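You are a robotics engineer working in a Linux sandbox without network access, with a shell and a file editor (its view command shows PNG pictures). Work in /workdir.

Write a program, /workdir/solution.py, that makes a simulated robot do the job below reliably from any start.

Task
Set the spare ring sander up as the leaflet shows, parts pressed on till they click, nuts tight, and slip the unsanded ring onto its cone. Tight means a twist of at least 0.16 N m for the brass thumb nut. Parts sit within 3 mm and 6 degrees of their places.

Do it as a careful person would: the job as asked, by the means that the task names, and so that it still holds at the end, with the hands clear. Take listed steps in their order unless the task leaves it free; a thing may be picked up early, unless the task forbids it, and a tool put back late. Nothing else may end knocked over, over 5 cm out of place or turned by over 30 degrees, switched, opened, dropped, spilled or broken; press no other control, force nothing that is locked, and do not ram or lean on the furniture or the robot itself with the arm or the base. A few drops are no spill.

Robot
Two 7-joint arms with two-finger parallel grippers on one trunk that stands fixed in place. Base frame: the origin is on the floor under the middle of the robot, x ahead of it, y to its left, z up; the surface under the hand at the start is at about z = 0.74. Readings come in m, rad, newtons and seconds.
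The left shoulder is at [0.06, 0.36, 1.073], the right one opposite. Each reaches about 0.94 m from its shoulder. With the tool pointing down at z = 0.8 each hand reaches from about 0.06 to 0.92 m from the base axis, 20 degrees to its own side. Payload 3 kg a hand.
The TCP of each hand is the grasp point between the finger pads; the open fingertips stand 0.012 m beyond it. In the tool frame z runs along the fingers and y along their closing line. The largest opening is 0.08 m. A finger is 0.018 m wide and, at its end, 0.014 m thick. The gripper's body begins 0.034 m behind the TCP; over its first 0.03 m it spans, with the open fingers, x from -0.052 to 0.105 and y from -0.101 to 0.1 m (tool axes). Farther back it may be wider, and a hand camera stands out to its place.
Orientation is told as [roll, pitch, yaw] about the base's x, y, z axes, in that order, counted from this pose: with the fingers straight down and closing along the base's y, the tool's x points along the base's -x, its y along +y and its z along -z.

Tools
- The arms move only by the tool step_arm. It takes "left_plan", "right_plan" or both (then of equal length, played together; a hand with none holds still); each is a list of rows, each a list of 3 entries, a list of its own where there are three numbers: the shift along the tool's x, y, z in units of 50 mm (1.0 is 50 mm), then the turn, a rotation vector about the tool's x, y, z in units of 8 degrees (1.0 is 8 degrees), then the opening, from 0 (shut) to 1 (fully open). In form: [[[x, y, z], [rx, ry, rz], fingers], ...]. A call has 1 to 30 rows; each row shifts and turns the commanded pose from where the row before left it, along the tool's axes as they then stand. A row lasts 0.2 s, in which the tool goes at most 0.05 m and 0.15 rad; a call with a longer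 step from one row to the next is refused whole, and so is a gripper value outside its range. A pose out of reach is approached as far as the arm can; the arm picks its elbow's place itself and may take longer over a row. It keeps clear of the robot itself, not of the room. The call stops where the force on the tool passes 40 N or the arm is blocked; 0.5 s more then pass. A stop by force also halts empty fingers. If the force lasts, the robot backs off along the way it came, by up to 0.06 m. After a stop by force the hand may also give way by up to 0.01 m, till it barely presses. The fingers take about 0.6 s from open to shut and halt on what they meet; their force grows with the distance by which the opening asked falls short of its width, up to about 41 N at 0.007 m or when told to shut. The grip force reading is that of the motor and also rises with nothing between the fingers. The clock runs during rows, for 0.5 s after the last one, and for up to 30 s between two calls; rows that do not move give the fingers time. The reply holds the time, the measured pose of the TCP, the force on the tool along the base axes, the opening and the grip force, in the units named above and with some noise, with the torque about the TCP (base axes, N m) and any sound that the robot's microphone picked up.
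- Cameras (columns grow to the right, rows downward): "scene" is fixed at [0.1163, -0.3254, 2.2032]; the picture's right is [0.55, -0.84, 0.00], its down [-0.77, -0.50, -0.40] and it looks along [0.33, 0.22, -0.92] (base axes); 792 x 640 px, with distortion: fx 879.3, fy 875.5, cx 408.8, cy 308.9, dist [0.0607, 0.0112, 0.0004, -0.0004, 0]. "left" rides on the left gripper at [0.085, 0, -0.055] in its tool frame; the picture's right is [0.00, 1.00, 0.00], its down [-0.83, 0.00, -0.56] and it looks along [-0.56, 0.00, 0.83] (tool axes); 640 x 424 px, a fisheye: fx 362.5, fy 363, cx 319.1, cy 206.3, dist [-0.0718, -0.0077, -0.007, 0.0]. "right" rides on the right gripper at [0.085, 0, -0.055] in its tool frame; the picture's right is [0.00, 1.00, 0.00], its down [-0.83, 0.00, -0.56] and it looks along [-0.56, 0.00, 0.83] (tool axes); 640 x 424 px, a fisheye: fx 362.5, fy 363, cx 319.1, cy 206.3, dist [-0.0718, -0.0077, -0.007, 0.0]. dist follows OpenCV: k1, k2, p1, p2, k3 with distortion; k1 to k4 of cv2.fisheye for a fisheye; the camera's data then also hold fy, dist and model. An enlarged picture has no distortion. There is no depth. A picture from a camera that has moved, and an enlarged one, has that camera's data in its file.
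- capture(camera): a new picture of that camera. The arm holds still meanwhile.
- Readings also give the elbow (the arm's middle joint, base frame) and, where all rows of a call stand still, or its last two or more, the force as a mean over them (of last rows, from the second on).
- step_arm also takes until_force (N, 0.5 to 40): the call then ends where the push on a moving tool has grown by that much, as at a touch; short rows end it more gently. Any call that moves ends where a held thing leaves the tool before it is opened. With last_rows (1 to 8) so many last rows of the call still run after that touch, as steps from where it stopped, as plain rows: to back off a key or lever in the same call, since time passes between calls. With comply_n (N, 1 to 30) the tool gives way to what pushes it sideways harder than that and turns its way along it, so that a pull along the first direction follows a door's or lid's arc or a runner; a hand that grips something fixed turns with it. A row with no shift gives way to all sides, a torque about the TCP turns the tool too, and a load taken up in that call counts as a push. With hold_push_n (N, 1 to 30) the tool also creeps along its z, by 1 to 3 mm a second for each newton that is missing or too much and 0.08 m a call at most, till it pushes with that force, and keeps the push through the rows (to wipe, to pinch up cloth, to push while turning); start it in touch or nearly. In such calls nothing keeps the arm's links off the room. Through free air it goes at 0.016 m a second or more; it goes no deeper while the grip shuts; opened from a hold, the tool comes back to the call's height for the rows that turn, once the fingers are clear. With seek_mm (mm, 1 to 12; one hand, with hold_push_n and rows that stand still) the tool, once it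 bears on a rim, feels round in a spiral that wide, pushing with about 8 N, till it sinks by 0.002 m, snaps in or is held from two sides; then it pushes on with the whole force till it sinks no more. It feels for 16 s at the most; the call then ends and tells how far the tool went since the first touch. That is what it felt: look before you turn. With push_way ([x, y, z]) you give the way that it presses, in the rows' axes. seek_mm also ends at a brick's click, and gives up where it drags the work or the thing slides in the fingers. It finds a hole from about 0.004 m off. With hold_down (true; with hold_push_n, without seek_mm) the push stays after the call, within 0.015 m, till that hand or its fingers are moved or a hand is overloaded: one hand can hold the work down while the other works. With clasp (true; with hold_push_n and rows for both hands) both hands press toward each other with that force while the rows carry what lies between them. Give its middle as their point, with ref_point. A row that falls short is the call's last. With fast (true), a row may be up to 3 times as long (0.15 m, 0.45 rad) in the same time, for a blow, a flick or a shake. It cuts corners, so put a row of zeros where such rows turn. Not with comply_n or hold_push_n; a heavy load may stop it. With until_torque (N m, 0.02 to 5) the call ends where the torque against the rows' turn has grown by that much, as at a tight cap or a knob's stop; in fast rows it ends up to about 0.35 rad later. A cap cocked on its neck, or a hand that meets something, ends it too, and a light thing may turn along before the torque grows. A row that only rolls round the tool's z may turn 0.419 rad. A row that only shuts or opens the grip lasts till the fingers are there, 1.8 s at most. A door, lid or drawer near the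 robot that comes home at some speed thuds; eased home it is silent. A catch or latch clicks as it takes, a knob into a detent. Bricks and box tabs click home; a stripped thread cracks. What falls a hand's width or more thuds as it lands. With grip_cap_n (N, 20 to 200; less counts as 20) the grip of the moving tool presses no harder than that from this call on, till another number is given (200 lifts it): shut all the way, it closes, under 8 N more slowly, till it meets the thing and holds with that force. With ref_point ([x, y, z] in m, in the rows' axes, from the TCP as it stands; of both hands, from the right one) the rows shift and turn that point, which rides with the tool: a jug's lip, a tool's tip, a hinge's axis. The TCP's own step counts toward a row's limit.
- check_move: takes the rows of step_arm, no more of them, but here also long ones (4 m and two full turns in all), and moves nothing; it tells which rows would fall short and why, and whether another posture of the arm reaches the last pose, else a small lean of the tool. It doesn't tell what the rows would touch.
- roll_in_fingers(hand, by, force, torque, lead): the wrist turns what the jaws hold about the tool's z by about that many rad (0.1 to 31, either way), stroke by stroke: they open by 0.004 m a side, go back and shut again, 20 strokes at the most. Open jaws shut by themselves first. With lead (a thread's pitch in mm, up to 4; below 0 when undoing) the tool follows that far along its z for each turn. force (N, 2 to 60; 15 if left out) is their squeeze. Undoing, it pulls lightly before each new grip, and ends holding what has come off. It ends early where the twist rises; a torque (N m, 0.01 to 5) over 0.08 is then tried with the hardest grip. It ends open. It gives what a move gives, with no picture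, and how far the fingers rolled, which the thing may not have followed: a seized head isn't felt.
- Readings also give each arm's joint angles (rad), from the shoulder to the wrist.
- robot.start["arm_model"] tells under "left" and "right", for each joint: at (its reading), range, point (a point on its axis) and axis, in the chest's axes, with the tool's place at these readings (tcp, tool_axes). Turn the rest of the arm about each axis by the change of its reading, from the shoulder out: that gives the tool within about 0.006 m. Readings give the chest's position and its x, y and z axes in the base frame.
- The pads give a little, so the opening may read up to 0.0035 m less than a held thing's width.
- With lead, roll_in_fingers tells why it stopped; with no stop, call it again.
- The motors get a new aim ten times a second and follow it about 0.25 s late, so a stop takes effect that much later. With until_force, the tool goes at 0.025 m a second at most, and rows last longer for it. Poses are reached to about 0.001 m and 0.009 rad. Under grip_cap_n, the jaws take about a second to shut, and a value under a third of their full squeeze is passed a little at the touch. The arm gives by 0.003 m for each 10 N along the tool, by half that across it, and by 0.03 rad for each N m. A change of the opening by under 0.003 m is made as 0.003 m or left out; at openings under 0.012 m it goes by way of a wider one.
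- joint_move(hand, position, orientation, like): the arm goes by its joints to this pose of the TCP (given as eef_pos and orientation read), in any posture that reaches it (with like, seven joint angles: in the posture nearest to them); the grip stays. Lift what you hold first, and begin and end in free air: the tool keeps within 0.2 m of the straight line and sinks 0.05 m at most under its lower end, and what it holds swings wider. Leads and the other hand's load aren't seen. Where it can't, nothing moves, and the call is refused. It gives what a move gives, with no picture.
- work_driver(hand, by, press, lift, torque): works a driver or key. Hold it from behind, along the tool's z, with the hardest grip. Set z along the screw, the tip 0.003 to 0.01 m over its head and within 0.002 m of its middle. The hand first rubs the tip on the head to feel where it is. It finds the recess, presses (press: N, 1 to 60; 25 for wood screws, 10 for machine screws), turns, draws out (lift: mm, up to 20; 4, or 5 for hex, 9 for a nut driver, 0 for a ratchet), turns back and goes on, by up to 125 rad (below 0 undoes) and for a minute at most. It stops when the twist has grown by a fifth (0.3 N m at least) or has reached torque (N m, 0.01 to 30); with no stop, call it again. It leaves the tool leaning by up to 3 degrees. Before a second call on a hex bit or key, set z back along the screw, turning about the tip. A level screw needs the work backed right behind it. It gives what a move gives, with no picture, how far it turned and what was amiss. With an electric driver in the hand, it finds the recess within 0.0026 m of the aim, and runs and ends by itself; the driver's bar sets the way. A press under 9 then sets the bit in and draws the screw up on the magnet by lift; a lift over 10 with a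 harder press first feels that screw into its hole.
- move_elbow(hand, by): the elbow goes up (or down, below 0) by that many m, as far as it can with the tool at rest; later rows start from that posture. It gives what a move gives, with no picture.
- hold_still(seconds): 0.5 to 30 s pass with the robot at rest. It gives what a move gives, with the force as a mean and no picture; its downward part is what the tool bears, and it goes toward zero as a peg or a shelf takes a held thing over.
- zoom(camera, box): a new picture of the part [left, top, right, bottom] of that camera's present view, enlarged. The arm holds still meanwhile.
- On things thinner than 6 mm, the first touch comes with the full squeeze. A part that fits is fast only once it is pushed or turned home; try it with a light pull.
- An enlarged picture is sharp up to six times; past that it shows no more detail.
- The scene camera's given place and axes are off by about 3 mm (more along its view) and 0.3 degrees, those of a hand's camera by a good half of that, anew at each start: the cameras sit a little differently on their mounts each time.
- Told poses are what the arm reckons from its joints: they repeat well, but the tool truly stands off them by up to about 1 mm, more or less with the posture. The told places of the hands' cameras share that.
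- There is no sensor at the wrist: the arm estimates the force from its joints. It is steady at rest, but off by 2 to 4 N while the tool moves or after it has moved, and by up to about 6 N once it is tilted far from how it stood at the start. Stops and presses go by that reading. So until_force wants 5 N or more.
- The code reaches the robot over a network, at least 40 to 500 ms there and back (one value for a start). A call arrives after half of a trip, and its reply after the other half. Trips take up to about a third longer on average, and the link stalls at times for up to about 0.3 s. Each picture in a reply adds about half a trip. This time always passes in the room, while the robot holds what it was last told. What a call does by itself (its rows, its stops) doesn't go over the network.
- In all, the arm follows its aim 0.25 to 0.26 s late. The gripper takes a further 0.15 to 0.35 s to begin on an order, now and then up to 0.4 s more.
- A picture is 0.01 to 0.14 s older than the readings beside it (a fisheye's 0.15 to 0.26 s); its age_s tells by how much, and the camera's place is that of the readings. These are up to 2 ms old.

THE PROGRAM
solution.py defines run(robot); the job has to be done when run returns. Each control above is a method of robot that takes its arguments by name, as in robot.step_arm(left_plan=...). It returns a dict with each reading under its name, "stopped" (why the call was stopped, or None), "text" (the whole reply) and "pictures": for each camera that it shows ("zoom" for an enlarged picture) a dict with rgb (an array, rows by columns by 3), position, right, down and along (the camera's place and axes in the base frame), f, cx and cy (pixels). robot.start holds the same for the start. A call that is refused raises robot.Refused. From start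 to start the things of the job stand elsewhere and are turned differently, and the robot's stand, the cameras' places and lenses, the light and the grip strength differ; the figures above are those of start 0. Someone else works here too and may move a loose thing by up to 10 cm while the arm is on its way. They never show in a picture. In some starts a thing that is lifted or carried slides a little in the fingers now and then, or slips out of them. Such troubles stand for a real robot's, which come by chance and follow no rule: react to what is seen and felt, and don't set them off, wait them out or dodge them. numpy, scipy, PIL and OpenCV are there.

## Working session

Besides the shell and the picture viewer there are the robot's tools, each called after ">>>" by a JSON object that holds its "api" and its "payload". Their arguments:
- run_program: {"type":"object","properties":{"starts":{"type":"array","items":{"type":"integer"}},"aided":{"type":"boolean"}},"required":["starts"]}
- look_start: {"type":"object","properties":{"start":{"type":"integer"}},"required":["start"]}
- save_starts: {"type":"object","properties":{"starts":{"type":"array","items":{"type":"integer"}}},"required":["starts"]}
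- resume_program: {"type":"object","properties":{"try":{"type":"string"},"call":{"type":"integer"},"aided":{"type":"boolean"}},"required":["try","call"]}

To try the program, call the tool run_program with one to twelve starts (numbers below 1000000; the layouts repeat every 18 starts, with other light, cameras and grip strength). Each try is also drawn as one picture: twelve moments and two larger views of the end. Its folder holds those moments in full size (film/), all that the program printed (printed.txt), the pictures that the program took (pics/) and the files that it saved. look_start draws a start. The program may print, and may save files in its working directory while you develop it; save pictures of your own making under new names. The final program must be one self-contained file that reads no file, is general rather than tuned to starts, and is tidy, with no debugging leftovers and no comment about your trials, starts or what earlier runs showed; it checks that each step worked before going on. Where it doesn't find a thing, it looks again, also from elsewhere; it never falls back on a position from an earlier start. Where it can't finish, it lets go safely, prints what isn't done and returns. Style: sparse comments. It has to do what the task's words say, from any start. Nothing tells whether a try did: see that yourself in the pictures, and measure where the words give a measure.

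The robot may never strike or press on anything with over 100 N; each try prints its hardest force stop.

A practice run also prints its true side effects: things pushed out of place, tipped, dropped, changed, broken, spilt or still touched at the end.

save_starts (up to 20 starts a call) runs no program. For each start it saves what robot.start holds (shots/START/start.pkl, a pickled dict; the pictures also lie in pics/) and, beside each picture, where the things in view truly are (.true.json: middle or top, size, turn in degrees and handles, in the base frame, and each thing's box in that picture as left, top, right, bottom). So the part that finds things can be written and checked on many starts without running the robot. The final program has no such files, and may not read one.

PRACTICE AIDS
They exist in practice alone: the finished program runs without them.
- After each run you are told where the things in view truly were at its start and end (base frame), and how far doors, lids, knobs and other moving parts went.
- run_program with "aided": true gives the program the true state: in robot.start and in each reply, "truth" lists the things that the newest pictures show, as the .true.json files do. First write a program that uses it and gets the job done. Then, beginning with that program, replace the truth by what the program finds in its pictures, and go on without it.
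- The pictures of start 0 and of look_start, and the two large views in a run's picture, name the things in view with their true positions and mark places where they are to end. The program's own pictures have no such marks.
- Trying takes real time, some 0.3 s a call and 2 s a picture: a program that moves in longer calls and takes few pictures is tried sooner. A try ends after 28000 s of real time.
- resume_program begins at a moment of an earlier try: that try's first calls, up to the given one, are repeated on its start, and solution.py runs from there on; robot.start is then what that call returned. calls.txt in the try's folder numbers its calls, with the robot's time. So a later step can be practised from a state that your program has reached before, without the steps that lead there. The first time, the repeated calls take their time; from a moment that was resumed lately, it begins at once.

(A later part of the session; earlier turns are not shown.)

```bash
cd /workdir && cat src/a_core.py src/b_models.py
```

```text
"""Sets the spare ring sander up as its leaflet shows and slips the unsanded ring onto the cone."""
import itertools

import cv2
import numpy as np
from scipy.spatial.transform import Rotation

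MM = 0.001
DEG = np.pi / 180
X, Y, Z = np.eye(3)
DOWN = np.diag([-1.0, 1.0, -1.0])
RANDOM = np.random.default_rng(0)


# ---------------------------------------------------------------- poses

def turn(vector):
    return Rotation.from_rotvec(np.array(vector, float)).as_matrix()


def turn_of(matrix):
    return Rotation.from_matrix(np.array(matrix[..., :3, :3])).as_rotvec()


def pose(point=(0, 0, 0), axes=np.eye(3)):
    point, axes = np.asarray(point, float), np.asarray(axes, float)
    out = np.zeros(np.broadcast_shapes(point.shape[:-1], axes.shape[:-2]) + (4, 4))
    out[..., :3, :3], out[..., :3, 3], out[..., 3, 3] = axes, point, 1
    return out


def shifted(frame, by):
    return pose(by) @ frame


def nudge(six):
    return pose(six[:3], turn(six[3:6]))


def apply(frame, points):
    return points @ np.swapaxes(frame[..., :3, :3], -1, -2) + frame[..., None, :3, 3]


def unit(vector):
    return vector / (np.linalg.norm(vector, axis=-1, keepdims=True) + 1e-12)


def swing(start, end):
    """The shortest rotation vector that takes one direction to another."""
    axis = np.cross(start, end)
    return unit(axis) * np.arctan2(np.linalg.norm(axis, axis=-1), (start * end).sum(-1))[..., None]


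inverse = np.linalg.inv
length = np.linalg.norm


# ---------------------------------------------------------------- shapes

class Shape:
    """A profile of (radius, height) corners, anticlockwise, swept round a core rectangle; all in mm.

    With no core it is a turned part. A corner's third number rounds it or, below 0, bevels it."""

    def __init__(self, corners, core=(0, 0), at=(0, 0, 0), axes=np.eye(3), seen=True):
        profile, self.sharp = [], []
        for k, (*corner, ease) in enumerate((*corner, 0)[:3] for corner in corners):
            back, on = (unit(np.subtract(corners[j][:2], corner)) for j in (k - 1, (k + 1) % len(corners)))
            for angle in np.linspace(0, np.pi / 2, 5 if ease > 0 else 2 if ease else 1):
                profile.append(corner + abs(ease) * (back * (1 - np.sin(angle)) + on * (1 - np.cos(angle))))
                self.sharp.append(ease <= 0)
        self.profile, self.core = np.array(profile) * MM, np.array(core) * MM
        self.frame, self.seen = pose(np.array(at) * MM, axes), seen
        self.inner = self.profile[:, 0] <= -self.core.min()
        radius, (low, high) = self.profile[:, 0].max(), np.sort(self.profile[:, 1])[[0, -1]]
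        middle = apply(self.frame, np.array([[0, 0, (low + high) / 2]]))[0]
        half = np.abs(axes) @ np.r_[self.core + radius, (high - low) / 2]
        self.low, self.high = middle - half, middle + half

    def distance(self, points):
        local = (points - self.frame[:3, 3]) @ self.frame[:3, :3]
        off = np.abs(local[..., :2]) - self.core
        radius = np.hypot(*np.moveaxis(np.maximum(off, 0), -1, 0)) + np.minimum(off.max(-1), 0)
        height = local[..., 2]
        nearest, inside = np.full(height.shape, np.inf), np.zeros(height.shape, bool)
        for k, (r, h) in enumerate(self.profile):
            if self.inner[k] and self.inner[k - 1]:
                continue
            dr, dh = self.profile[k - 1] - (r, h)
            a, b = radius - r, height - h
            along = np.clip((a * dr + b * dh) / (dr * dr + dh * dh), 0, 1)
            nearest = np.minimum(nearest, (a - along * dr) ** 2 + (b - along * dh) ** 2)
            if dh:
                inside ^= ((b >= 0) != (b >= dh)) & (a < b * dr / dh)
        return np.where(inside, -1, 1) * np.sqrt(nearest)

    def outline(self, radius, step):
        """Points of the core's rim and their outward normals, about `step` apart at that radius."""
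        bases, normals = [], []
        corners = self.core * [(1, 1), (-1, 1), (-1, -1), (1, -1)]
        for k in range(4):
            count = int(np.ceil(max(radius, 0) * np.pi / 2 / step))
            angle = (k + (np.arange(count) + 0.5) / max(count, 1)) * np.pi / 2
            side = corners[(k + 1) % 4] - corners[k]
            share = (np.arange(n := int(np.ceil(length(side) / step))) + 0.5) / max(n, 1)
            angle = np.r_[angle, np.full(n, (k + 1) * np.pi / 2)]
            bases.append(corners[k] + np.r_[np.zeros(count), share][:, None] * side)
            normals.append(np.c_[np.cos(angle), np.sin(angle)])
        return np.vstack(bases), np.vstack(normals)

    def skin(self, step):
        points = []
        for k in range(len(self.profile)):
            if not (self.inner[k] and self.inner[k - 1]):
                count = int(np.ceil(length(self.profile[k] - self.profile[k - 1]) / step))
                for radius, height in np.linspace(self.profile[k], self.profile[k - 1], count, endpoint=False):
                    if radius >= 0 and radius + self.core.max() > 0:
                        bases, normals = self.outline(radius, step)
                        points.append(np.c_[bases + radius * normals, np.full(len(bases), height)])
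        return apply(self.frame, np.vstack(points))

    def edges(self, eye, step):
        """Points and tangents of the creases, and of the contours seen from `eye`."""
        eye = (eye - self.frame[:3, 3]) @ self.frame[:3, :3]

        def facing(k, bases, normals):
            (r0, h0), (r1, h1) = self.profile[k - 1], self.profile[k % len(self.profile)]
            return (h1 - h0) * ((normals * (bases - eye[:2])).sum(1) + r0) - (r1 - r0) * (h0 - eye[2])

        found = []
        fine_bases, fine_normals = self.outline(0.02, 0.0012)
        for k in np.flatnonzero(~self.inner):
            (r0, h0), (r1, h1) = self.profile[k - 1], self.profile[k]
            bases, normals = self.outline(r1, step)
            keep = self.sharp[k] | (facing(k, bases, normals) * facing(k + 1, bases, normals) < 0)
            level = np.ones(keep.sum())
            found.append((np.c_[(bases + r1 * normals)[keep], h1 * level],
                          np.c_[normals[keep, ::-1] * (-1, 1), 0 * level]))
            if not self.inner[k - 1]:
                side = facing(k, fine_bases, fine_normals)
                for i in np.flatnonzero(side * np.roll(side, 1) < 0):
                    share = side[i] / (side[i] - side[i - 1])
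                    normal = unit(fine_normals[i] + share * (fine_normals[i - 1] - fine_normals[i]))
                    found.append(line(np.r_[fine_bases[i] + r0 * normal, h0],
                                      np.r_[fine_bases[i] + r1 * normal, h1], step))
        points, tangents = (np.vstack(each) for each in zip(*found))
        return apply(self.frame, points), tangents @ self.frame[:3, :3].T


class Lines:
    """Edges, as chains of points in mm, of something whose body is not modelled."""
    seen, low, high = True, np.full(3, np.inf), np.full(3, -np.inf)

    def __init__(self, *chains):
        self.chains = [np.array(chain, float) * MM for chain in chains]

    def skin(self, step):
        return np.zeros((0, 3))

    def edges(self, eye, step):
        found = [line(*ends, step) for chain in self.chains for ends in zip(chain, chain[1:])]
        return tuple(np.vstack(each) for each in zip(*found))


def line(start, end, step):
    count = max(1, round(length(end - start) / step))
    share = (np.arange(count)[:, None] + 0.5) / count
    return start + share * (end - start), np.tile(unit(end - start), (count, 1))


def block(one, other, corner=0.0, top=0.0, bottom=0.0, **more):
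    x, y, z = np.abs(np.subtract(one, other)) / 2
    return Shape([(-x - y, -z), (corner, -z, bottom), (corner, z, top), (-x - y, z)],
                 (x - corner, y - corner), np.add(one, other) / 2, **more)


def tube(radius, bore, width, bevel=0.6, bore_bevel=0.8):
    half = width / 2
    return Shape([(bore, -half, -bore_bevel), (radius, -half, -bevel), (radius, half, -bevel), (bore, half, -bore_bevel)])


def circle(middle, radius):
    return [np.add(middle, (radius * np.cos(angle), radius * np.sin(angle), 0)) for angle in np.arange(21) * 18 * DEG]


def skin(shapes, step):
    return np.vstack([shape.skin(step) for shape in shapes])


def distance(shapes, frame, points, within=0.03):
    """Distance of points from shapes that stand at `frame`; beyond `within` it is not worked out."""
    local = (points.reshape(-1, 3) - frame[:3, 3]) @ frame[:3, :3]
    out = np.full(len(local), within)
    low, high = local.min(0, initial=np.inf) - within, local.max(0, initial=-np.inf) + within
    for shape in shapes:
        if (shape.low < high).all() and (shape.high > low).all():
            near = ((local > shape.low - within) & (local < shape.high + within)).all(1)
            if near.any():
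                out[near] = np.minimum(out[near], shape.distance(local[near]))
    return out.reshape(points.shape[:-1])


# ---------------------------------------------------------------- the things

BOTH = (-1, 1)
ALONG_Y = turn(-X * np.pi / 2)
AXIS = dict(at=(0, 0, 88), axes=ALONG_Y)

# The motor's frame lies on the bench under its middle; the long shaft points along +y.
STUDS = [Shape([(0, 162), (2.95, 162), (2.95, 216.4, -0.8), (0, 216.4)], at=(0, 36.4 * s, 0)) for s in BOTH]
TOP = [block((-25, -56.7, 140), (25, 56.7, 162), 1, 1),
       Shape([(0, 162), (3, 162), (3, 168.3, 0.8), (0, 168.3, 0.8)], (13.4, 20.3)),
       *(block((-2.85, 7.15 * s, 161), (2.85, 12.85 * s, 162.2)) for s in BOTH), *STUDS]
HUBS = Shape([(0, -94.7), (26.4, -94.7, 1.5), (26.4, 94.7, 1.5), (0, 94.7)], **AXIS)
SHAFT = [HUBS, Shape([(0, 94.7), (11, 94.7), (11, 111, -0.6), (5.9, 111), (5.9, 182, -2), (0, 182)], **AXIS)]
STUB = [HUBS, Shape([(0, -120.8), (8, -120.8, -1.25), (8, -94.7), (0, -94.7)], **AXIS)]
BRACKETS = [block((64.1 * s, 72.7 * t - 195, 0), corner, 0.5, 0.5) for s in BOTH for t in BOTH
            for corner in ((58.1 * s, 52 * t - 195, 8.3), (39.5 * s, 78.7 * t - 195, 8.3))]
CASING = [Shape([(0, -88), (27, -88), (46, -81), (58, -70), (65, -55), (65, 55), (58, 70), (46, 81), (27, 88), (0, 88)],
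                seen=False, **AXIS),
          *(Shape([(0, -69), (9, -69), (9, 69), (0, 69)], at=(51 * s, 0, 88 + 51 * t), axes=ALONG_Y, seen=False)
            for s in BOTH for t in BOTH),
          block((-55, -50, 0), (55, 50, 40), seen=False), block((-69, -26, 70), (-60, 26, 106), seen=False),
          block((-63.6, -58.2, 0), (63.6, 58.2, 8.4), 2, 2), block((55, -27, 62), (91.4, 27, 116), 3, 3)]
MOTOR = [*CASING, *TOP, *SHAFT, STUB[1], *BRACKETS]
RACK = [block((-212.5, -412, 0), (-137.5, 350, 8)),
        *(block((-175 - x, y - half, 8), (-175 + x, y + half, 14)) for x, y, half in (
            (22, 305, 14.5), (18, 245, 9.5), (21, 180, 11.5), (18, 120, 9.5), (16, 55, 11.5), (14.5, -27, 13),
            (12, -119, 4), (16.5, -192, 6), (12, -260, 4), (17, -325, 9), (14, -380, 10.5)))]
# The wall, and the end of the bench where another job stands.
KEEP_OFF = [block((290, -900, 0), (400, 1200, 900)), block((-80, 555, 0), (90, 1200, 140)),
            block((80, 535, 0), (290, 1200, 275))]

# A leaflet's frame lies in the middle of its front foot.
LEAFLET = [block((54, -225, -40), (107, 225, 277), axes=turn(Y * 27 * DEG))]
LEAFLET_RIM = [Lines([(135, -210, 265), (0, -210, 0), (0, 210, 0), (135, 210, 265)])]

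HAND = [block((22, -13, -80), (110, 13, -45)), block((-22, -102, -64), (22, 102, -34)),
        block((-32, -102, -107), (32, 102, -64)), block((-52, -16, -77), (-22, 16, -41)),
        block((-25, -88, -147), (25, 88, -110)), Shape([(0, -160), (44, -160), (44, -107), (0, -107)])]
PAD = [block((-9, 0, -5), (9, 14.5, 12))]
FINGER = [*PAD, block((-10.5, 10, -34), (10.5, 26, -20)),
          block((-10.5, 5.6, -22), (10.5, 19.6, -5), axes=turn(X * 31 * DEG))]


def finger_frames(gap):
    return [pose(Y * gap / 2), pose(-Y * gap / 2, turn(Z * np.pi))]


def pad_lines(gap):
    chains = [[(8.78, 2, 10.4), (8.78, 13.8, 10.4)], [(8.78, 2, -4.83), (8.78, 9, -4.83)],
              [(8.78, 9.47, 9.9), (8.78, 9.47, -4.3)], [(8.78, 14.35, 9.7), (8.78, 14.35, -4.1)],
              [(-8.78, 2, -4.83), (-8.78, 6.5, -4.83)]]
    return [Lines(*((chain + Y * gap / MM / 2) * (1, s, 1) for chain in chains for s in BOTH))]


HAND_SKIN = np.r_[skin(HAND[:2], 11 * MM), skin(HAND[2:], 16 * MM)]
HAND_SKIN = HAND_SKIN[distance(HAND, np.eye(4), HAND_SKIN + Z * 0.5 * MM) > -0.1 * MM]
PAD_SKIN, FINGER_SKIN = skin(PAD, 4 * MM), skin(FINGER[1:], 8 * MM)
FINGER_ROOM = np.r_[np.full(len(PAD_SKIN), 1.0 * MM), np.full(len(FINGER_SKIN), 2.5 * MM)]
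HAND_ROOM = np.r_[FINGER_ROOM, FINGER_ROOM, np.full(len(HAND_SKIN), 5 * MM)]
SPARE = 11 * MM
PAD_FACE = np.array([(x, 0, z) for x in np.linspace(-8, 8, 9) for z in np.linspace(-4, 10, 8)]) * MM
PAD_CORNERS = np.array([(9 * s * MM, 14 * t * MM, 12 * MM, 1) for s in BOTH for t in BOTH])
HAND_CORNERS = np.array([(x, y, shape.high[2], 1) for shape in HAND[:4]
                         for x in (shape.low[0], shape.high[0]) for y in (shape.low[1], shape.high[1])])


def hand_points(gap):
    return np.vstack([*(apply(frame, np.r_[PAD_SKIN, FINGER_SKIN]) for frame in finger_frames(gap)), HAND_SKIN])


def hand_solids(hand, gap):
    """What hides things from the hand's own camera."""
    return [(HAND[1:2], hand), *((FINGER, hand @ frame) for frame in finger_frames(gap))]


# Colours against the bench's wood: log brightness, log red/green, log blue/green; then their spreads.
BLACK = (-0.3, -0.2, 0.15), (0.35, 0.07, 0.09)
GREY = (0.5, -0.19, 0.12), (0.3, 0.06, 0.07)
STEEL = (0.7, -0.18, 0.12), (0.6, 0.09, 0.1)
WHITE = (0.88, -0.18, 0.1), (0.35, 0.07, 0.08)
RED = (-0.08, 0.33, 0.11), (0.5, 0.12, 0.12)
BRASS = (0.1, 0.0, -0.7), (0.9, 0.25, 0.3)
BLUE = (0.35, -0.38, 0.21), (0.4, 0.07, 0.08)
GREEN = (0.45, -0.28, 0.12), (0.45, 0.045, 0.06)

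SPINS = [Z * angle * DEG for angle in range(0, 360, 15)]
HALF_TURNS = [Z * 0, Z * np.pi]
FLAT, ON_EDGE, ON_SIDE, UPSET = Z * 0, Y * np.pi / 2, X * np.pi / 2, X * np.pi


class Kind:
    """A sort of part. `holds` are (middle, closing axis, width) in mm, `twins` the turns that leave it alike,
    `rests` the turns in which it can lie, the handiest first; turned by `reverse` it fits as well; set down
    turned by `rocks`, it still comes to rest."""

    def __init__(self, name, shapes, colour, holds, twins=SPINS, rests=(ON_EDGE, FLAT), reverse=None, squeeze=200,
                 rocks=()):
        self.name, self.shapes, self.colour, self.reverse, self.squeeze = name, shapes, colour, reverse, squeeze
        self.rocks = turn([FLAT, *rocks])
        self.points = skin(shapes, 6 * MM)
        self.twins = pose(axes=turn(twins))
        self.round = twins is SPINS
        self.rests = turn(rests)
        found = []
        for middle, closing, width in holds:
            level = np.c_[np.cross(closing, np.roll(closing, 1)), closing, np.roll(closing, 1)]
            axes = turn(np.arange(0, 360, 5)[:, None] * DEG * closing) @ level
            grips = np.vstack([pose((middle - axes @ (side, 0, depth)) * MM, axes)
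                               for side in (0, 4, -4, 7, -7) for depth in (2.5, 6, 8.5, 10)])
            gaps = distance(shapes, np.eye(4), apply(grips, PAD_FACE + Y * width / 2 * MM), 2 * MM)
            touch = np.clip(1 - gaps / (1.5 * MM), 0, 1).mean(1)
            found.append((grips, np.full(len(grips), width * MM), touch))
        grips, widths, touch = (np.concatenate(each) for each in zip(*found))
        firm = touch > 0.35 * touch.max()
        self.grips, self.widths, self.costs = grips[firm], widths[firm], 3 * (1 - touch[firm] / touch.max()) ** 2

    def standing(self, axes, place):
        return pose(place - Z * (self.points @ axes[2]).min(), axes)

    def lying(self, frame, level):
        """The frame in which it comes to rest on the bench from this one."""
        ups = np.vstack([self.twins[:, :3, :3] @ rest[2] for rest in self.rests]) @ frame[:3, :3].T
        if self.round:
            ups = np.array([rest[2, 2] * frame[:3, 2] + length(rest[2, :2]) * unit(Z - frame[2, 2] * frame[:3, 2])
                            for rest in self.rests])
        return self.standing(turn(swing(ups[ups[:, 2].argmax()], Z)) @ frame[:3, :3], np.r_[frame[:2, 3], level])

    def set_down(self, rest, place):
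        """The frames in which it may be let go to lie in that rest, and their costs."""
        twins = turn(HALF_TURNS if self.round else [FLAT])
        options = [(self.standing(turn(Z * yaw * DEG) @ rest @ rock @ twin, place), 0.3 * (k > 0))
                   for k, rock in enumerate(self.rocks) for twin in twins for yaw in range(0, 360, 30)]
        return (np.array(each) for each in zip(*options))


def disc(name, colour, radius, *sizes):
    return Kind(name, [tube(radius, *sizes)], colour, [((0, 0, 0), Y, 2 * radius)], reverse=UPSET)


CAPACITOR = Kind('capacitor', [block((-13, -20, -16), (13, 20, 16), 1.5, 1.5, 1.5)], BLACK,
                 [(middle, closing * s, width) for s in BOTH for middle, closing, width in (
                     ((0, 0, 0), X, 26), ((0, 0, 7), X, 26), ((0, 0, 0), Z, 32), ((-5, 0, 0), Z, 32), ((0, 0, 0), Y, 40),
                     *(((6.5 * t, 0, 13 * u), Y, 40) for t in BOTH for u in BOTH),
                     *(((0, 14 * t, 13), X, 26) for t in BOTH))],
                 [FLAT], (FLAT, ON_EDGE, -ON_EDGE, ON_SIDE, -ON_SIDE, UPSET), reverse=Z * np.pi,
                 rocks=[Y * 10 * DEG, Y * -10 * DEG])
COVER = Kind('capacitor cover',
             [Shape([(9.8, -21), (12.3, -21), (12.3, 21, 7), (-60, 21), (-60, 18.5), (9.8, 18.5)], (11.1, 41.7)),
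              Lines(*(circle((0, 36.5 * s, 21), 3.7) for s in BOTH))], GREY,
             [((0, 0, height), X * s, 46.8) for s in BOTH for height in (6, -8)] + [((0, 0, 0), Z * s, 42) for s in BOTH],
             HALF_TURNS, (FLAT, ON_EDGE, -ON_EDGE, UPSET))
NUT = Kind('thumb nut', [Shape([(3.25, -8), (5.3, -8), (5.3, -1.6), (11.2, -1.6, -0.5), (11.2, 8, -0.5), (3.25, 8, -0.8)])],
           BRASS, [((0, 0, 3), Y, 22.7)], rests=(FLAT, ON_EDGE, UPSET))
FLANGE = disc('flange', STEEL, 16.5, 6.2, 10)
DRUM = disc('emery drum', RED, 26.5, 6.25, 20)
FELT = disc('felt wheel', WHITE, 23.5, 6.25, 14)
COLLAR = disc('locking collar', BLACK, 13, 6.2, 14)
PAN = Kind('dust pan',
           [Shape([(-120, -18), (11, -18, 5), (11, 18, 0.8), (8.2, 18, 0.8), (8.2, -15.5, 3), (-120, -15.5)], (44, 59))],
           BLUE, [(middle, closing * s, 2.8) for s in BOTH for t in BOTH
                  for middle, closing in (((53.6 * t, 0, 8), X), ((0, 68.6 * t, 8), Y))], HALF_TURNS, [FLAT])
TAPER = Kind('steel taper',
             [Shape([(8, -67.5, -0.5), (10.84, -67.5, -0.5), (10.84, -45), (10.84, -37.8, 2), (1.43, 67.5), (0, 67.5),
                     (0, -43), (8, -43)])], STEEL, [((0, 0, height), Y, 21.7) for height in (-50, -44)], rests=[Y * 95 * DEG])
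CONE = Kind('sandpaper cone',
            [Shape([(11.36, -55), (13, -55), (11.9, -42.4), (13.9, -42.4), (13.9, -37), (11.4, -37), (3.06, 55), (0, 55),
                    (0, 52), (1.6, 52)])], RED, [((0, 0, -42), Y, 27)], rests=[Y * 96.5 * DEG], squeeze=20)
CLAMP = disc('clamp ring', BRASS, 14, 11.34, 8.85, 0.55, 0.5)
RING = disc('unsanded ring', STEEL, 11, 9.57, 11.95, 0.32, 0.33)


class Seat:
    """Where a part goes, in the motor's frame and in mm: it enters along -`way` over the last `depth`.
    `site` is what it is aimed at, `pocket` its place in the rack, `fork` the opening that bears on its back."""

    def __init__(self, kind, middle, way, depth, site, pocket=None, clicks=False, fork=None, aside=(0, 0, 0)):
        self.kind, self.way, self.depth, self.site, self.clicks = kind, way, depth * MM, site, clicks
        self.frame = pose(np.array(middle) * MM, turn(swing(Z, way)))
        self.pocket = pocket and pose(np.array((-175, *pocket)) * MM, self.frame[:3, :3])
        self.fork, self.aside = fork, np.array(aside) * MM


SEATS = [Seat(CAPACITOR, (0, 0, 178), Z, 6.3, TOP, clicks=True, fork=0),
         Seat(COVER, (0, 0, 183), Z, 54.5, TOP),
         Seat(NUT, (0, 36.4, 218), Z, 6.4, STUDS),
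         Seat(NUT, (0, -36.4, 218), Z, 6.4, STUDS),
         Seat(FLANGE, (0, 116, 88), Y, 71, SHAFT, (245, 24.5), fork=16),
         Seat(DRUM, (0, 131, 88), Y, 61, SHAFT, (305, 34.5), fork=16),
         Seat(FELT, (0, 148, 88), Y, 41, SHAFT, (180, 31.5), fork=16),
         Seat(FLANGE, (0, 160, 88), Y, 27, SHAFT, (120, 24.5), fork=16),
         Seat(COLLAR, (0, 172.5, 88), Y, 16.5, SHAFT, (55, 21), clicks=True, fork=14),
         Seat(PAN, (0, -195, 18), Z, 8.3, BRACKETS, aside=(0, -16, 0)),
         Seat(TAPER, (0, -166, 88), -Y, 22.3, STUB, (-77, 20), clicks=True, fork=0),
         Seat(CONE, (0, -190, 88), -Y, 98.5, STUB, (-230, 21), clicks=True, fork=0),
         Seat(CLAMP, (0, -158, 88), -Y, 91.5, STUB, (-325, 22), clicks=True, fork=24),
         Seat(RING, (0, -177, 88), -Y, 74, STUB, (-380, 19), fork=20)]
```

```bash
cd /workdir && cat src/c_vision.py src/d_arm.py
```

```text
# ---------------------------------------------------------------- pictures

CAMERA = pose((0.085, 0, -0.055), np.c_[Y, (-0.8267, 0, -0.5627), (-0.5627, 0, 0.8267)])
RAY_STEPS = np.geomspace(0.0006, 0.2, 34)


class Picture:
    def __init__(self, data):
        self.rgb = np.asarray(data['rgb'], np.float32)
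        self.told = pose(data['position'], Rotation.from_matrix(
            np.c_[data['right'], data['down'], data['along']]).as_matrix())
        self.focal = np.array([data['f'], data.get('fy', data['f'])])
        self.centre = np.array([data['cx'], data['cy']])
        self.fisheye = data['dist'] if data.get('model') == 'fisheye' else None
        self.frame = self.told
        self.hiders = []

    def project(self, points):
        """Pixels of points given in the camera's axes."""
        flat, depth = points[..., :2], points[..., 2:]
        if self.fisheye is None:
            return flat / np.maximum(depth, 1e-4) * self.focal + self.centre
        angle = np.arctan2(length(flat, axis=-1, keepdims=True), depth)
        angle = np.minimum(angle, 1.2)
        bent = angle * (1 + sum(k * angle ** (2 * i + 2) for i, k in enumerate(self.fisheye)))
        return unit(flat) * bent * self.focal + self.centre

    def pixels(self, points):
        return self.project(apply(inverse(self.frame), points))

    def holds(self, pixels, margin=3):
        return ((pixels > margin) & (pixels < np.array(self.rgb.shape[1::-1]) - 1 - margin)).all(-1)

    def colours(self, pixels, image=None):
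        pixels = pixels.astype(np.float32)
        return cv2.remap(self.rgb if image is None else image, pixels[..., 0], pixels[..., 1],
                         cv2.INTER_LINEAR, borderMode=cv2.BORDER_REPLICATE)

    def likeness(self, colour):
        """How much each pixel looks like that colour, from 0 to 1."""
        light = np.log(cv2.GaussianBlur(self.rgb, (0, 0), 0.8) + 6)
        tints = np.dstack([light.mean(2), light[..., 0] - light[..., 1], light[..., 2] - light[..., 1]])
        warmth = tints[..., 1] - tints[..., 2]
        low, high = np.percentile(warmth, (65, 95))
        wood = np.median(tints[(warmth >= low) & (warmth <= high)], axis=0)
        return (1 / (1 + (((tints - wood - colour[0]) / colour[1]) ** 2).sum(2) ** 2 / 4)).astype(np.float32)

    def uncovered(self, solids):
        """1 at the pixels that none of the solids covers."""
        free = np.ones(self.rgb.shape[:2], np.float32)
        for shapes, frame in [*solids, *self.hiders]:
            points = apply(inverse(self.frame) @ frame, skin(shapes, 5 * MM))
            pixels = self.project(points)
            shown = self.holds(pixels, -60) & (points[:, 2] > 0.01)
            for pixel, span in zip(pixels[shown], length(points[shown], axis=1)):
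                cv2.circle(free, pixel.astype(int).tolist(), int(1 + 4 * MM * self.focal[0] / span), 0, -1)
        return free


def spot(views, half, low, high, yaws, cell=3 * MM):
    """Patches of that half size on the level plane between two corners: (score, place, yaw), best first.
    `views` are (picture, likeness, uncovered)."""
    rim = 12 * MM
    pad = int(length(half + rim) / cell) + 1
    xs, ys = (np.arange(-pad, (high[k] - low[k]) / cell + pad) * cell + low[k] for k in (0, 1))
    grid = np.stack(np.broadcast_arrays(xs[:, None], ys, low[2]), -1)
    met, seen = np.zeros((2, *grid.shape[:2]), np.float32)
    for picture, likeness, free in views:
        pixels = picture.pixels(grid)
        steep = unit(picture.frame[:3, 3] - grid)[..., 2]
        weight = picture.holds(pixels) * picture.colours(pixels, free) * steep ** 4
        met, seen = met + weight * picture.colours(pixels, likeness), seen + weight
    share = (met / (seen + 0.02)).astype(np.float32)
    around = np.stack(np.meshgrid(*[np.arange(-pad, pad + 1) * cell] * 2, indexing='ij'), -1)
    scores = []
    for yaw in yaws:
        beyond = (np.abs(around @ turn(Z * yaw)[:2, :2]) - half).max(-1)
        inside, outside = beyond < 0, (beyond > cell) & (beyond < rim + cell)
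        scores.append(cv2.filter2D(share, -1, inside / inside.sum() - outside / outside.sum())[pad:-pad, pad:-pad])
    best = np.max(scores, axis=0)
    size = 2 * int(max(half) / cell) + 5
    peaks = np.argwhere((best >= cv2.dilate(best, np.ones((size, size)))) & (best > 0.12))
    found = [(best[i, j], grid[i + pad, j + pad], yaws[np.argmax([score[i, j] for score in scores])]) for i, j in peaks]
    return sorted(found, key=lambda each: -each[0])


def label_upright(picture, frame):
    """The capacitor's frame, turned so that its print, if in view, stands upright on the -x face."""
    def print_shown(frame):
        if unit(picture.frame[:3, 3] - frame[:3, 3]) @ frame[:3, 0] > -0.3:
            return 0
        face = np.stack(np.broadcast_arrays(-13, np.linspace(-11, 11, 60), np.linspace(6.5, 10.5, 8)[:, None]), -1) * MM
        upper, lower = (np.log(picture.colours(picture.pixels(apply(frame, face * (1, 1, s)))).mean(2) + 6).std()
                        for s in (1, -1))
        return upper - 2 * lower

    options = [frame @ pose(axes=turn(axis * np.pi)) for axis in (0 * X, X, Y, Z)]
    best = max(options, key=print_shown)
    return best if print_shown(best) > 0.1 else frame


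def in_view(points, eye, solids, margin):
    """Which points no solid hides from `eye`."""
    rays = points[:, None] + unit(eye - points)[:, None] * RAY_STEPS[:, None]
    before = RAY_STEPS < length(eye - points, axis=1)[:, None]
    clear = np.ones(len(points), bool)
    for shapes, frame in solids:
        blocked = distance(shapes, frame, rays, 0.002) < np.minimum(margin, 0.1 * RAY_STEPS - 0.0002)
        clear &= ~(blocked & before).any(1)
    return clear


class Sight:
    """A solid in a picture; `place` gives its frame and the camera's from the unknowns of a fit."""

    def __init__(self, picture, shapes, place, hiders=(), step=1.5 * MM):
        self.picture, self.shapes, self.place, self.step = picture, shapes, place, step
        self.hiders = [*hiders, *picture.hiders]

    def edges(self, frame, camera):
        eye = (inverse(frame) @ camera)[:3, 3]
        found = [shape.edges(eye, self.step) for shape in self.shapes if shape.seen]
        points, tangents = (np.vstack(each) for each in zip(*found))
        keep = self.picture.holds(self.picture.project(apply(inverse(camera) @ frame, points)))
        keep[keep] = in_view(points[keep], eye, [(self.shapes, np.eye(4))], -0.00015)
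        keep[keep] = in_view(apply(frame, points[keep]), camera[:3, 3], self.hiders, 0.001)
        self.keep = keep  #DEV
        return points[keep], tangents[keep]

    def measure(self, unknowns, spread):
        """For each edge point: its motion per unknown, and the offsets (m) and strengths of edges near it."""
        def pixels(points, values):
            frame, camera = self.place(values)
            return self.picture.project(apply(inverse(camera) @ frame, points))

        frame, camera = self.place(unknowns)
        points, tangents = self.edges(frame, camera)
        if not len(points):
            return np.zeros((0, len(unknowns))), np.zeros((0, 6)), np.zeros((0, 6)), np.zeros(0)
        at = pixels(points, unknowns)
        along = unit(pixels(points + 1e-4 * tangents, unknowns) - at)
        across = along[:, ::-1] * (1, -1)
        pixel = length(apply(frame, points) - camera[:3, 3], axis=1) / self.picture.focal[0]
        motion = np.zeros((len(points), len(unknowns)))
        for k in np.flatnonzero(spread):
            moved = pixels(points, unknowns + 1e-5 * (np.arange(len(unknowns)) == k)) - at
            motion[:, k] = (moved * across).sum(1) * pixel / 1e-5
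        reach = int(np.clip(2.5 * np.median(length(motion * spread, axis=1) / pixel), 12, 200))
        steps = np.arange(-reach, reach + 1)
        strips = sum(self.picture.colours((at + side * along)[:, None] + steps[:, None] * across[:, None])
                     for side in (-3, -1.5, 0, 1.5, 3)) / 5
        strips = cv2.GaussianBlur(np.sqrt(strips + 8) * 16, (7, 1), 1.0)
        change = (strips[:, 2:] - strips[:, :-2]) / 2
        grey = change.mean(2)
        slope = np.sqrt(grey ** 2 + 3 * ((change - grey[..., None]) ** 2).sum(2))
        before, here, after = slope[:, :-2], slope[:, 1:-1], slope[:, 2:]
        peaks = np.where((here > before) & (here >= after), here ** 2 / (here ** 2 + 4), 0)
        offsets = steps[2:-2] + 0.5 * (after - before) / np.maximum(2 * here - before - after, 1e-6)
        best = np.argsort(-peaks * (1 - 0.3 * np.abs(steps[2:-2]) / reach), axis=1)[:, :6]
        offsets, peaks = (np.take_along_axis(each, best, 1) for each in (offsets, peaks))
        return motion, np.clip(offsets, -reach, reach) * pixel[:, None], peaks, pixel


def fit(sights, sigma, rounds=3):
    """The unknowns that lay the solids' edges on those of the pictures, and the share of edges met."""
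    sigma = np.array(sigma, float)
    free = sigma > 0
    unknowns, spread = np.zeros(len(sigma)), sigma
    for stage in range(rounds + 2):
        motion, offsets, strengths, pixel = (
            np.concatenate(each) for each in zip(*(sight.measure(unknowns, spread) for sight in sights)))
        if len(motion) < 12:
            return unknowns, 0.0
        wander = np.median(length(motion * spread, axis=1))
        step = np.zeros(len(sigma))
        if stage < rounds:
            some = np.linspace(0, len(motion) - 1, min(len(motion), 250)).astype(int)
            for narrow in (1, 0.4):
                slack = np.maximum(0.2 * wander * narrow, pixel[some])[:, None]
                trials = step + np.r_[np.zeros((1, len(sigma))), RANDOM.normal(size=(900, len(sigma)))] * spread * narrow
                miss = ((trials @ motion[some].T)[..., None] - offsets[some]).astype(np.float32) / slack
                met = (strengths[some] / (1 + miss * miss)).max(2).mean(1)
                odd = (((unknowns + trials)[:, free] / sigma[free]) ** 2).sum(1)
                step = trials[np.argmax(met - 0.004 * odd)]
        slack = np.maximum(0.12 * MM, 1.2 * pixel)
        for loose in np.geomspace(max(1, 0.2 * wander / np.median(slack)), 1, 5):
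            miss = offsets - (motion @ step)[:, None]
            trust = strengths / (1 + (miss / (loose * slack[:, None])) ** 2) ** 2
            pick = trust.argmax(1)[:, None]
            miss, trust = (np.take_along_axis(each, pick, 1)[:, 0] for each in (miss, trust))
            weight = trust / (loose * slack) ** 2 * min(1, 40 * len(sights) / len(miss))
            rows = motion[:, free]
            step[free] += np.linalg.solve(rows.T * weight @ rows + np.diag(sigma[free] ** -2.0),
                                          rows.T @ (weight * miss) - (unknowns + step)[free] / sigma[free] ** 2)
        unknowns, spread = unknowns + step, spread * 0.4
    miss = (offsets - (motion @ step)[:, None]) / np.maximum(0.35 * MM, 1.5 * pixel)[:, None]
    return unknowns, float((strengths * (np.abs(miss) < 1)).max(1).mean())


def locate(pictures, shapes, frame, sigma, about=None, hiders=(), step=1.5 * MM):
    """Fits a solid near `frame`; sigma gives its freedom in mm and degrees along and round the axes of `about`."""
    about = pose(frame[:3, 3]) if about is None else about
    rest = inverse(about) @ frame

    def sight(picture):
        return Sight(picture, shapes, lambda six: (about @ nudge(six) @ rest, picture.frame), hiders, step)

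    six, share = fit([sight(picture) for picture in pictures], np.array(sigma) * np.repeat([MM, DEG], 3))
    audit(pictures, shapes, about @ nudge(six) @ rest, six, share, sigma)  #DEV
    return about @ nudge(six) @ rest, share


# ---------------------------------------------------------------- arms

UPPER_ARM, FOREARM, FOREARM_SLANT = 0.3266, 0.3928, 12.1 * DEG
FULL_GAP = 0.08


class Trouble(Exception):
    """A step has not worked."""


def posture(side, hands):
    """Wrist and elbow with the elbow up, and the least room (rad, or 2 cm of reach) left to a limit of the arm."""
    way, shoulder = hands[..., :3, 2], np.array([0.06, 0.36 * side, 1.073])
    wrist = flange = hands[..., :3, 3] - 0.207 * way
    for _ in range(5):
        span = length(wrist - shoulder, axis=-1, keepdims=True)
        ahead = (wrist - shoulder) / span
        up = unit(Z - ahead * ahead[..., 2:])
        bend = np.arccos(np.clip((span ** 2 + FOREARM ** 2 - UPPER_ARM ** 2) / (2 * span * FOREARM), -1, 1))
        fore = ahead * np.cos(bend + FOREARM_SLANT) - up * np.sin(bend + FOREARM_SLANT)
        out = unit(fore - way * (fore * way).sum(-1, keepdims=True))
        wrist = flange - 0.088 * out
    elbow = wrist - FOREARM * (ahead * np.cos(bend) - up * np.sin(bend))
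    twist = np.arccos(np.clip((unit(np.cross(way, fore)) * np.cross(ahead, up)).sum(-1), -1, 1))
    pitch = np.arccos(np.clip((fore * way).sum(-1), -1, 1))
    back = -hands[..., :3, 0]
    roll = side * np.arctan2((np.cross(back, out) * way).sum(-1), (back * out).sum(-1))
    roll = (roll + 0.785 + np.pi) % (2 * np.pi) - np.pi
    stretch = (UPPER_ARM + FOREARM - length(wrist - shoulder, axis=-1)) / 0.02
    return wrist, elbow, np.min([stretch, 2.0 - twist, 2.5 * (pitch - 0.17), 3.0 - pitch, 2.8 - np.abs(roll)], axis=0)


def leaning(yaw, tilt):
    return turn(Z * yaw) @ DOWN @ turn(Y * tilt)


def glide(start, end, long_way=False, stride=0.04):
    """Poses from one to the other on a straight line, the lean and the yaw changing evenly."""
    leans = [swing(-Z, frame[:3, 2]) for frame in (start, end)]
    yaws = [turn_of(turn(-lean) @ frame[:3, :3] @ DOWN)[2] for lean, frame in zip(leans, (start, end))]
    spin = (yaws[1] - yaws[0] + np.pi) % (2 * np.pi) - np.pi
    spin -= long_way * np.sign(spin) * 2 * np.pi
    shift = end[:3, 3] - start[:3, 3]
    count = int(max(length(shift) / stride, np.hypot(spin, length(leans[1] - leans[0])) / 0.12)) + 1
    share = np.arange(1, count + 1)[:, None] / count
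    axes = turn(leans[0] + share * (leans[1] - leans[0])) @ turn(Z * (yaws[0] + share * spin)) @ DOWN
    return pose(start[:3, 3] + share * shift, axes)


def apart(one, other):
    """Distance and angle between two frames."""
    return length(one[:3, 3] - other[:3, 3]), length(turn_of(one[:3, :3].T @ other[:3, :3]))


class Arm:
    def __init__(self, robot, name):
        self.robot, self.name, self.side = robot, name, 1 if name == 'left' else -1
        self.lens = Picture(robot.start['pictures'][name])
        self.eye, self.gap, self.clicks = CAMERA, FULL_GAP, 0
        self.load, self.grip, self.width = None, None, 0
        self.read(robot.start)

    def read(self, reply):
        axes = Rotation.from_euler('xyz', reply[self.name + '_orientation']).as_matrix() @ DOWN
        self.pose = pose(reply[self.name + '_eef_pos'], axes)
        self.opening, self.force = reply[self.name + '_opening'], np.array(reply[self.name + '_ft_force'])
        self.clicks += any('heard' in line and 'snap' in line for line in reply['text'].splitlines())
        trace(self, reply)  #DEV
        if self.load and self.opening < 0.4 * self.width:
            self.load.hint, self.load = self.pose[:3, 3], None
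            raise Trouble('it slipped out of the fingers')
        return reply['stopped']

    def follow(self, poses, pace=0.048, rest=0, **options):
        """Moves through the poses at `pace` a row; gives the reason if it was stopped."""
        rows, here = [], self.pose
        for there in [*poses, *[None] * rest]:
            there = here if there is None else there
            shift, spin = there[:3, 3] - here[:3, 3], turn_of(here[:3, :3].T @ there[:3, :3])
            count = int(max(length(shift) / pace, length(spin) / 0.148)) + 1
            for k in range(count):
                step = shift @ here[:3, :3] @ turn(spin * k / count) / count
                rows.append([(step / 0.05).tolist(), (spin / count / (8 * DEG)).tolist(), self.gap / FULL_GAP])
            here = there
        for first in range(0, len(rows), 30):
            stopped = self.read(self.robot.step_arm(**{self.name + '_plan': rows[first:first + 30]}, **options))
            if stopped:
                return stopped
        return None

    def move(self, poses, pace=0.048, **options):
        stopped = self.follow(poses, pace, **options)
        if stopped:
            raise Trouble(f'the {self.name} arm was stopped: {stopped}')

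    def settle(self, goal):
        for _ in range(3):
            shift, angle = apart(self.pose, goal)
            log('settle', round(shift / MM, 2), round(angle / DEG, 2))  #DEV
            if shift < 0.3 * MM and angle < 0.3 * DEG:
                return
            self.move([goal], 0.02, rest=1)

    def set_gap(self, gap, **options):
        self.gap = min(gap, FULL_GAP)
        self.follow([], rest=1, **options)

    def approach(self, goal, force, pace=1.5 * MM):
        """Goes toward `goal` until something resists with `force` or clicks; gives the distance left."""
        way, unloaded, clicks, left = unit((goal - self.pose)[:3, 3]), self.force, self.clicks, np.inf
        for _ in range(6):
            push = max(0, (unloaded - self.force) @ way)
            stopped = self.follow([goal], pace, rest=2, until_force=max(6, force - push))
            before, left = left, (goal - self.pose)[:3, 3] @ way
            log('approach left', left / MM, 'push', (unloaded - self.force) @ way, 'of', force, 'F', self.force - unloaded, bool(stopped))  #DEV
            if not stopped or self.clicks > clicks or (unloaded - self.force) @ way > 0.7 * force or before - left < MM:
                break
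        return left

    def feel(self, way):
        """Feels round for the opening while pushing along `way`."""
        self.follow([], rest=3, hold_push_n=10, seek_mm=3, push_way=(way @ self.pose[:3, :3]).tolist())

    def picture(self, reply, key):
        picture = Picture(reply['pictures'][key])
        picture.hand = picture.told @ inverse(CAMERA)
        picture.frame = picture.hand @ self.eye
        picture.hiders = hand_solids(picture.hand, self.opening)
        trace_picture(self, reply, picture)  #DEV
        return picture

    def capture(self):
        return self.picture(self.robot.capture(camera=self.name), self.name)

    def zoom(self, points, margin=6 * MM):
        """An enlarged picture of these points."""
        points = apply(inverse(self.pose @ self.eye), points)
        size = np.array(self.lens.rgb.shape[1::-1])
        pixels = np.clip(self.lens.project(points), 0, size)
        low, high = pixels.min(0), pixels.max(0)
        half = np.clip((high - low).max() / 2 + margin * self.lens.focal[0] / length(points.mean(0)), 40, 170)
        middle = np.clip((low + high) / 2, half, size - half).astype(int)
        box = np.r_[middle - int(half), middle + int(half)].tolist()
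        return self.picture(self.robot.zoom(camera=self.name, box=box), 'zoom')

    def calibrate(self):
        """Finds how the camera sits on the hand, from the edges of the finger pads."""
        sights = []
        for gap in (0.024, FULL_GAP):
            self.set_gap(gap)
            self.follow([], rest=1)
            lines = pad_lines(self.opening)
            points = apply(self.pose, np.vstack(lines[0].chains))
            for group in (points,) if gap < FULL_GAP else np.split(points.reshape(-1, 2, 2, 3), 2, axis=1):
                picture = self.zoom(group.reshape(-1, 3))
                picture.hiders = []
                sights.append(Sight(picture, lines, lambda six: (np.eye(4), CAMERA @ nudge(six)), step=0.7 * MM))
        six, share = fit(sights, [1.3 * MM] * 3 + [0.17 * DEG] * 3)
        log('eye', self.name, np.round(six * 1000, 1), round(share, 2))  #DEV
        if share > 0.5:
            self.eye = CAMERA @ nudge(six)
```

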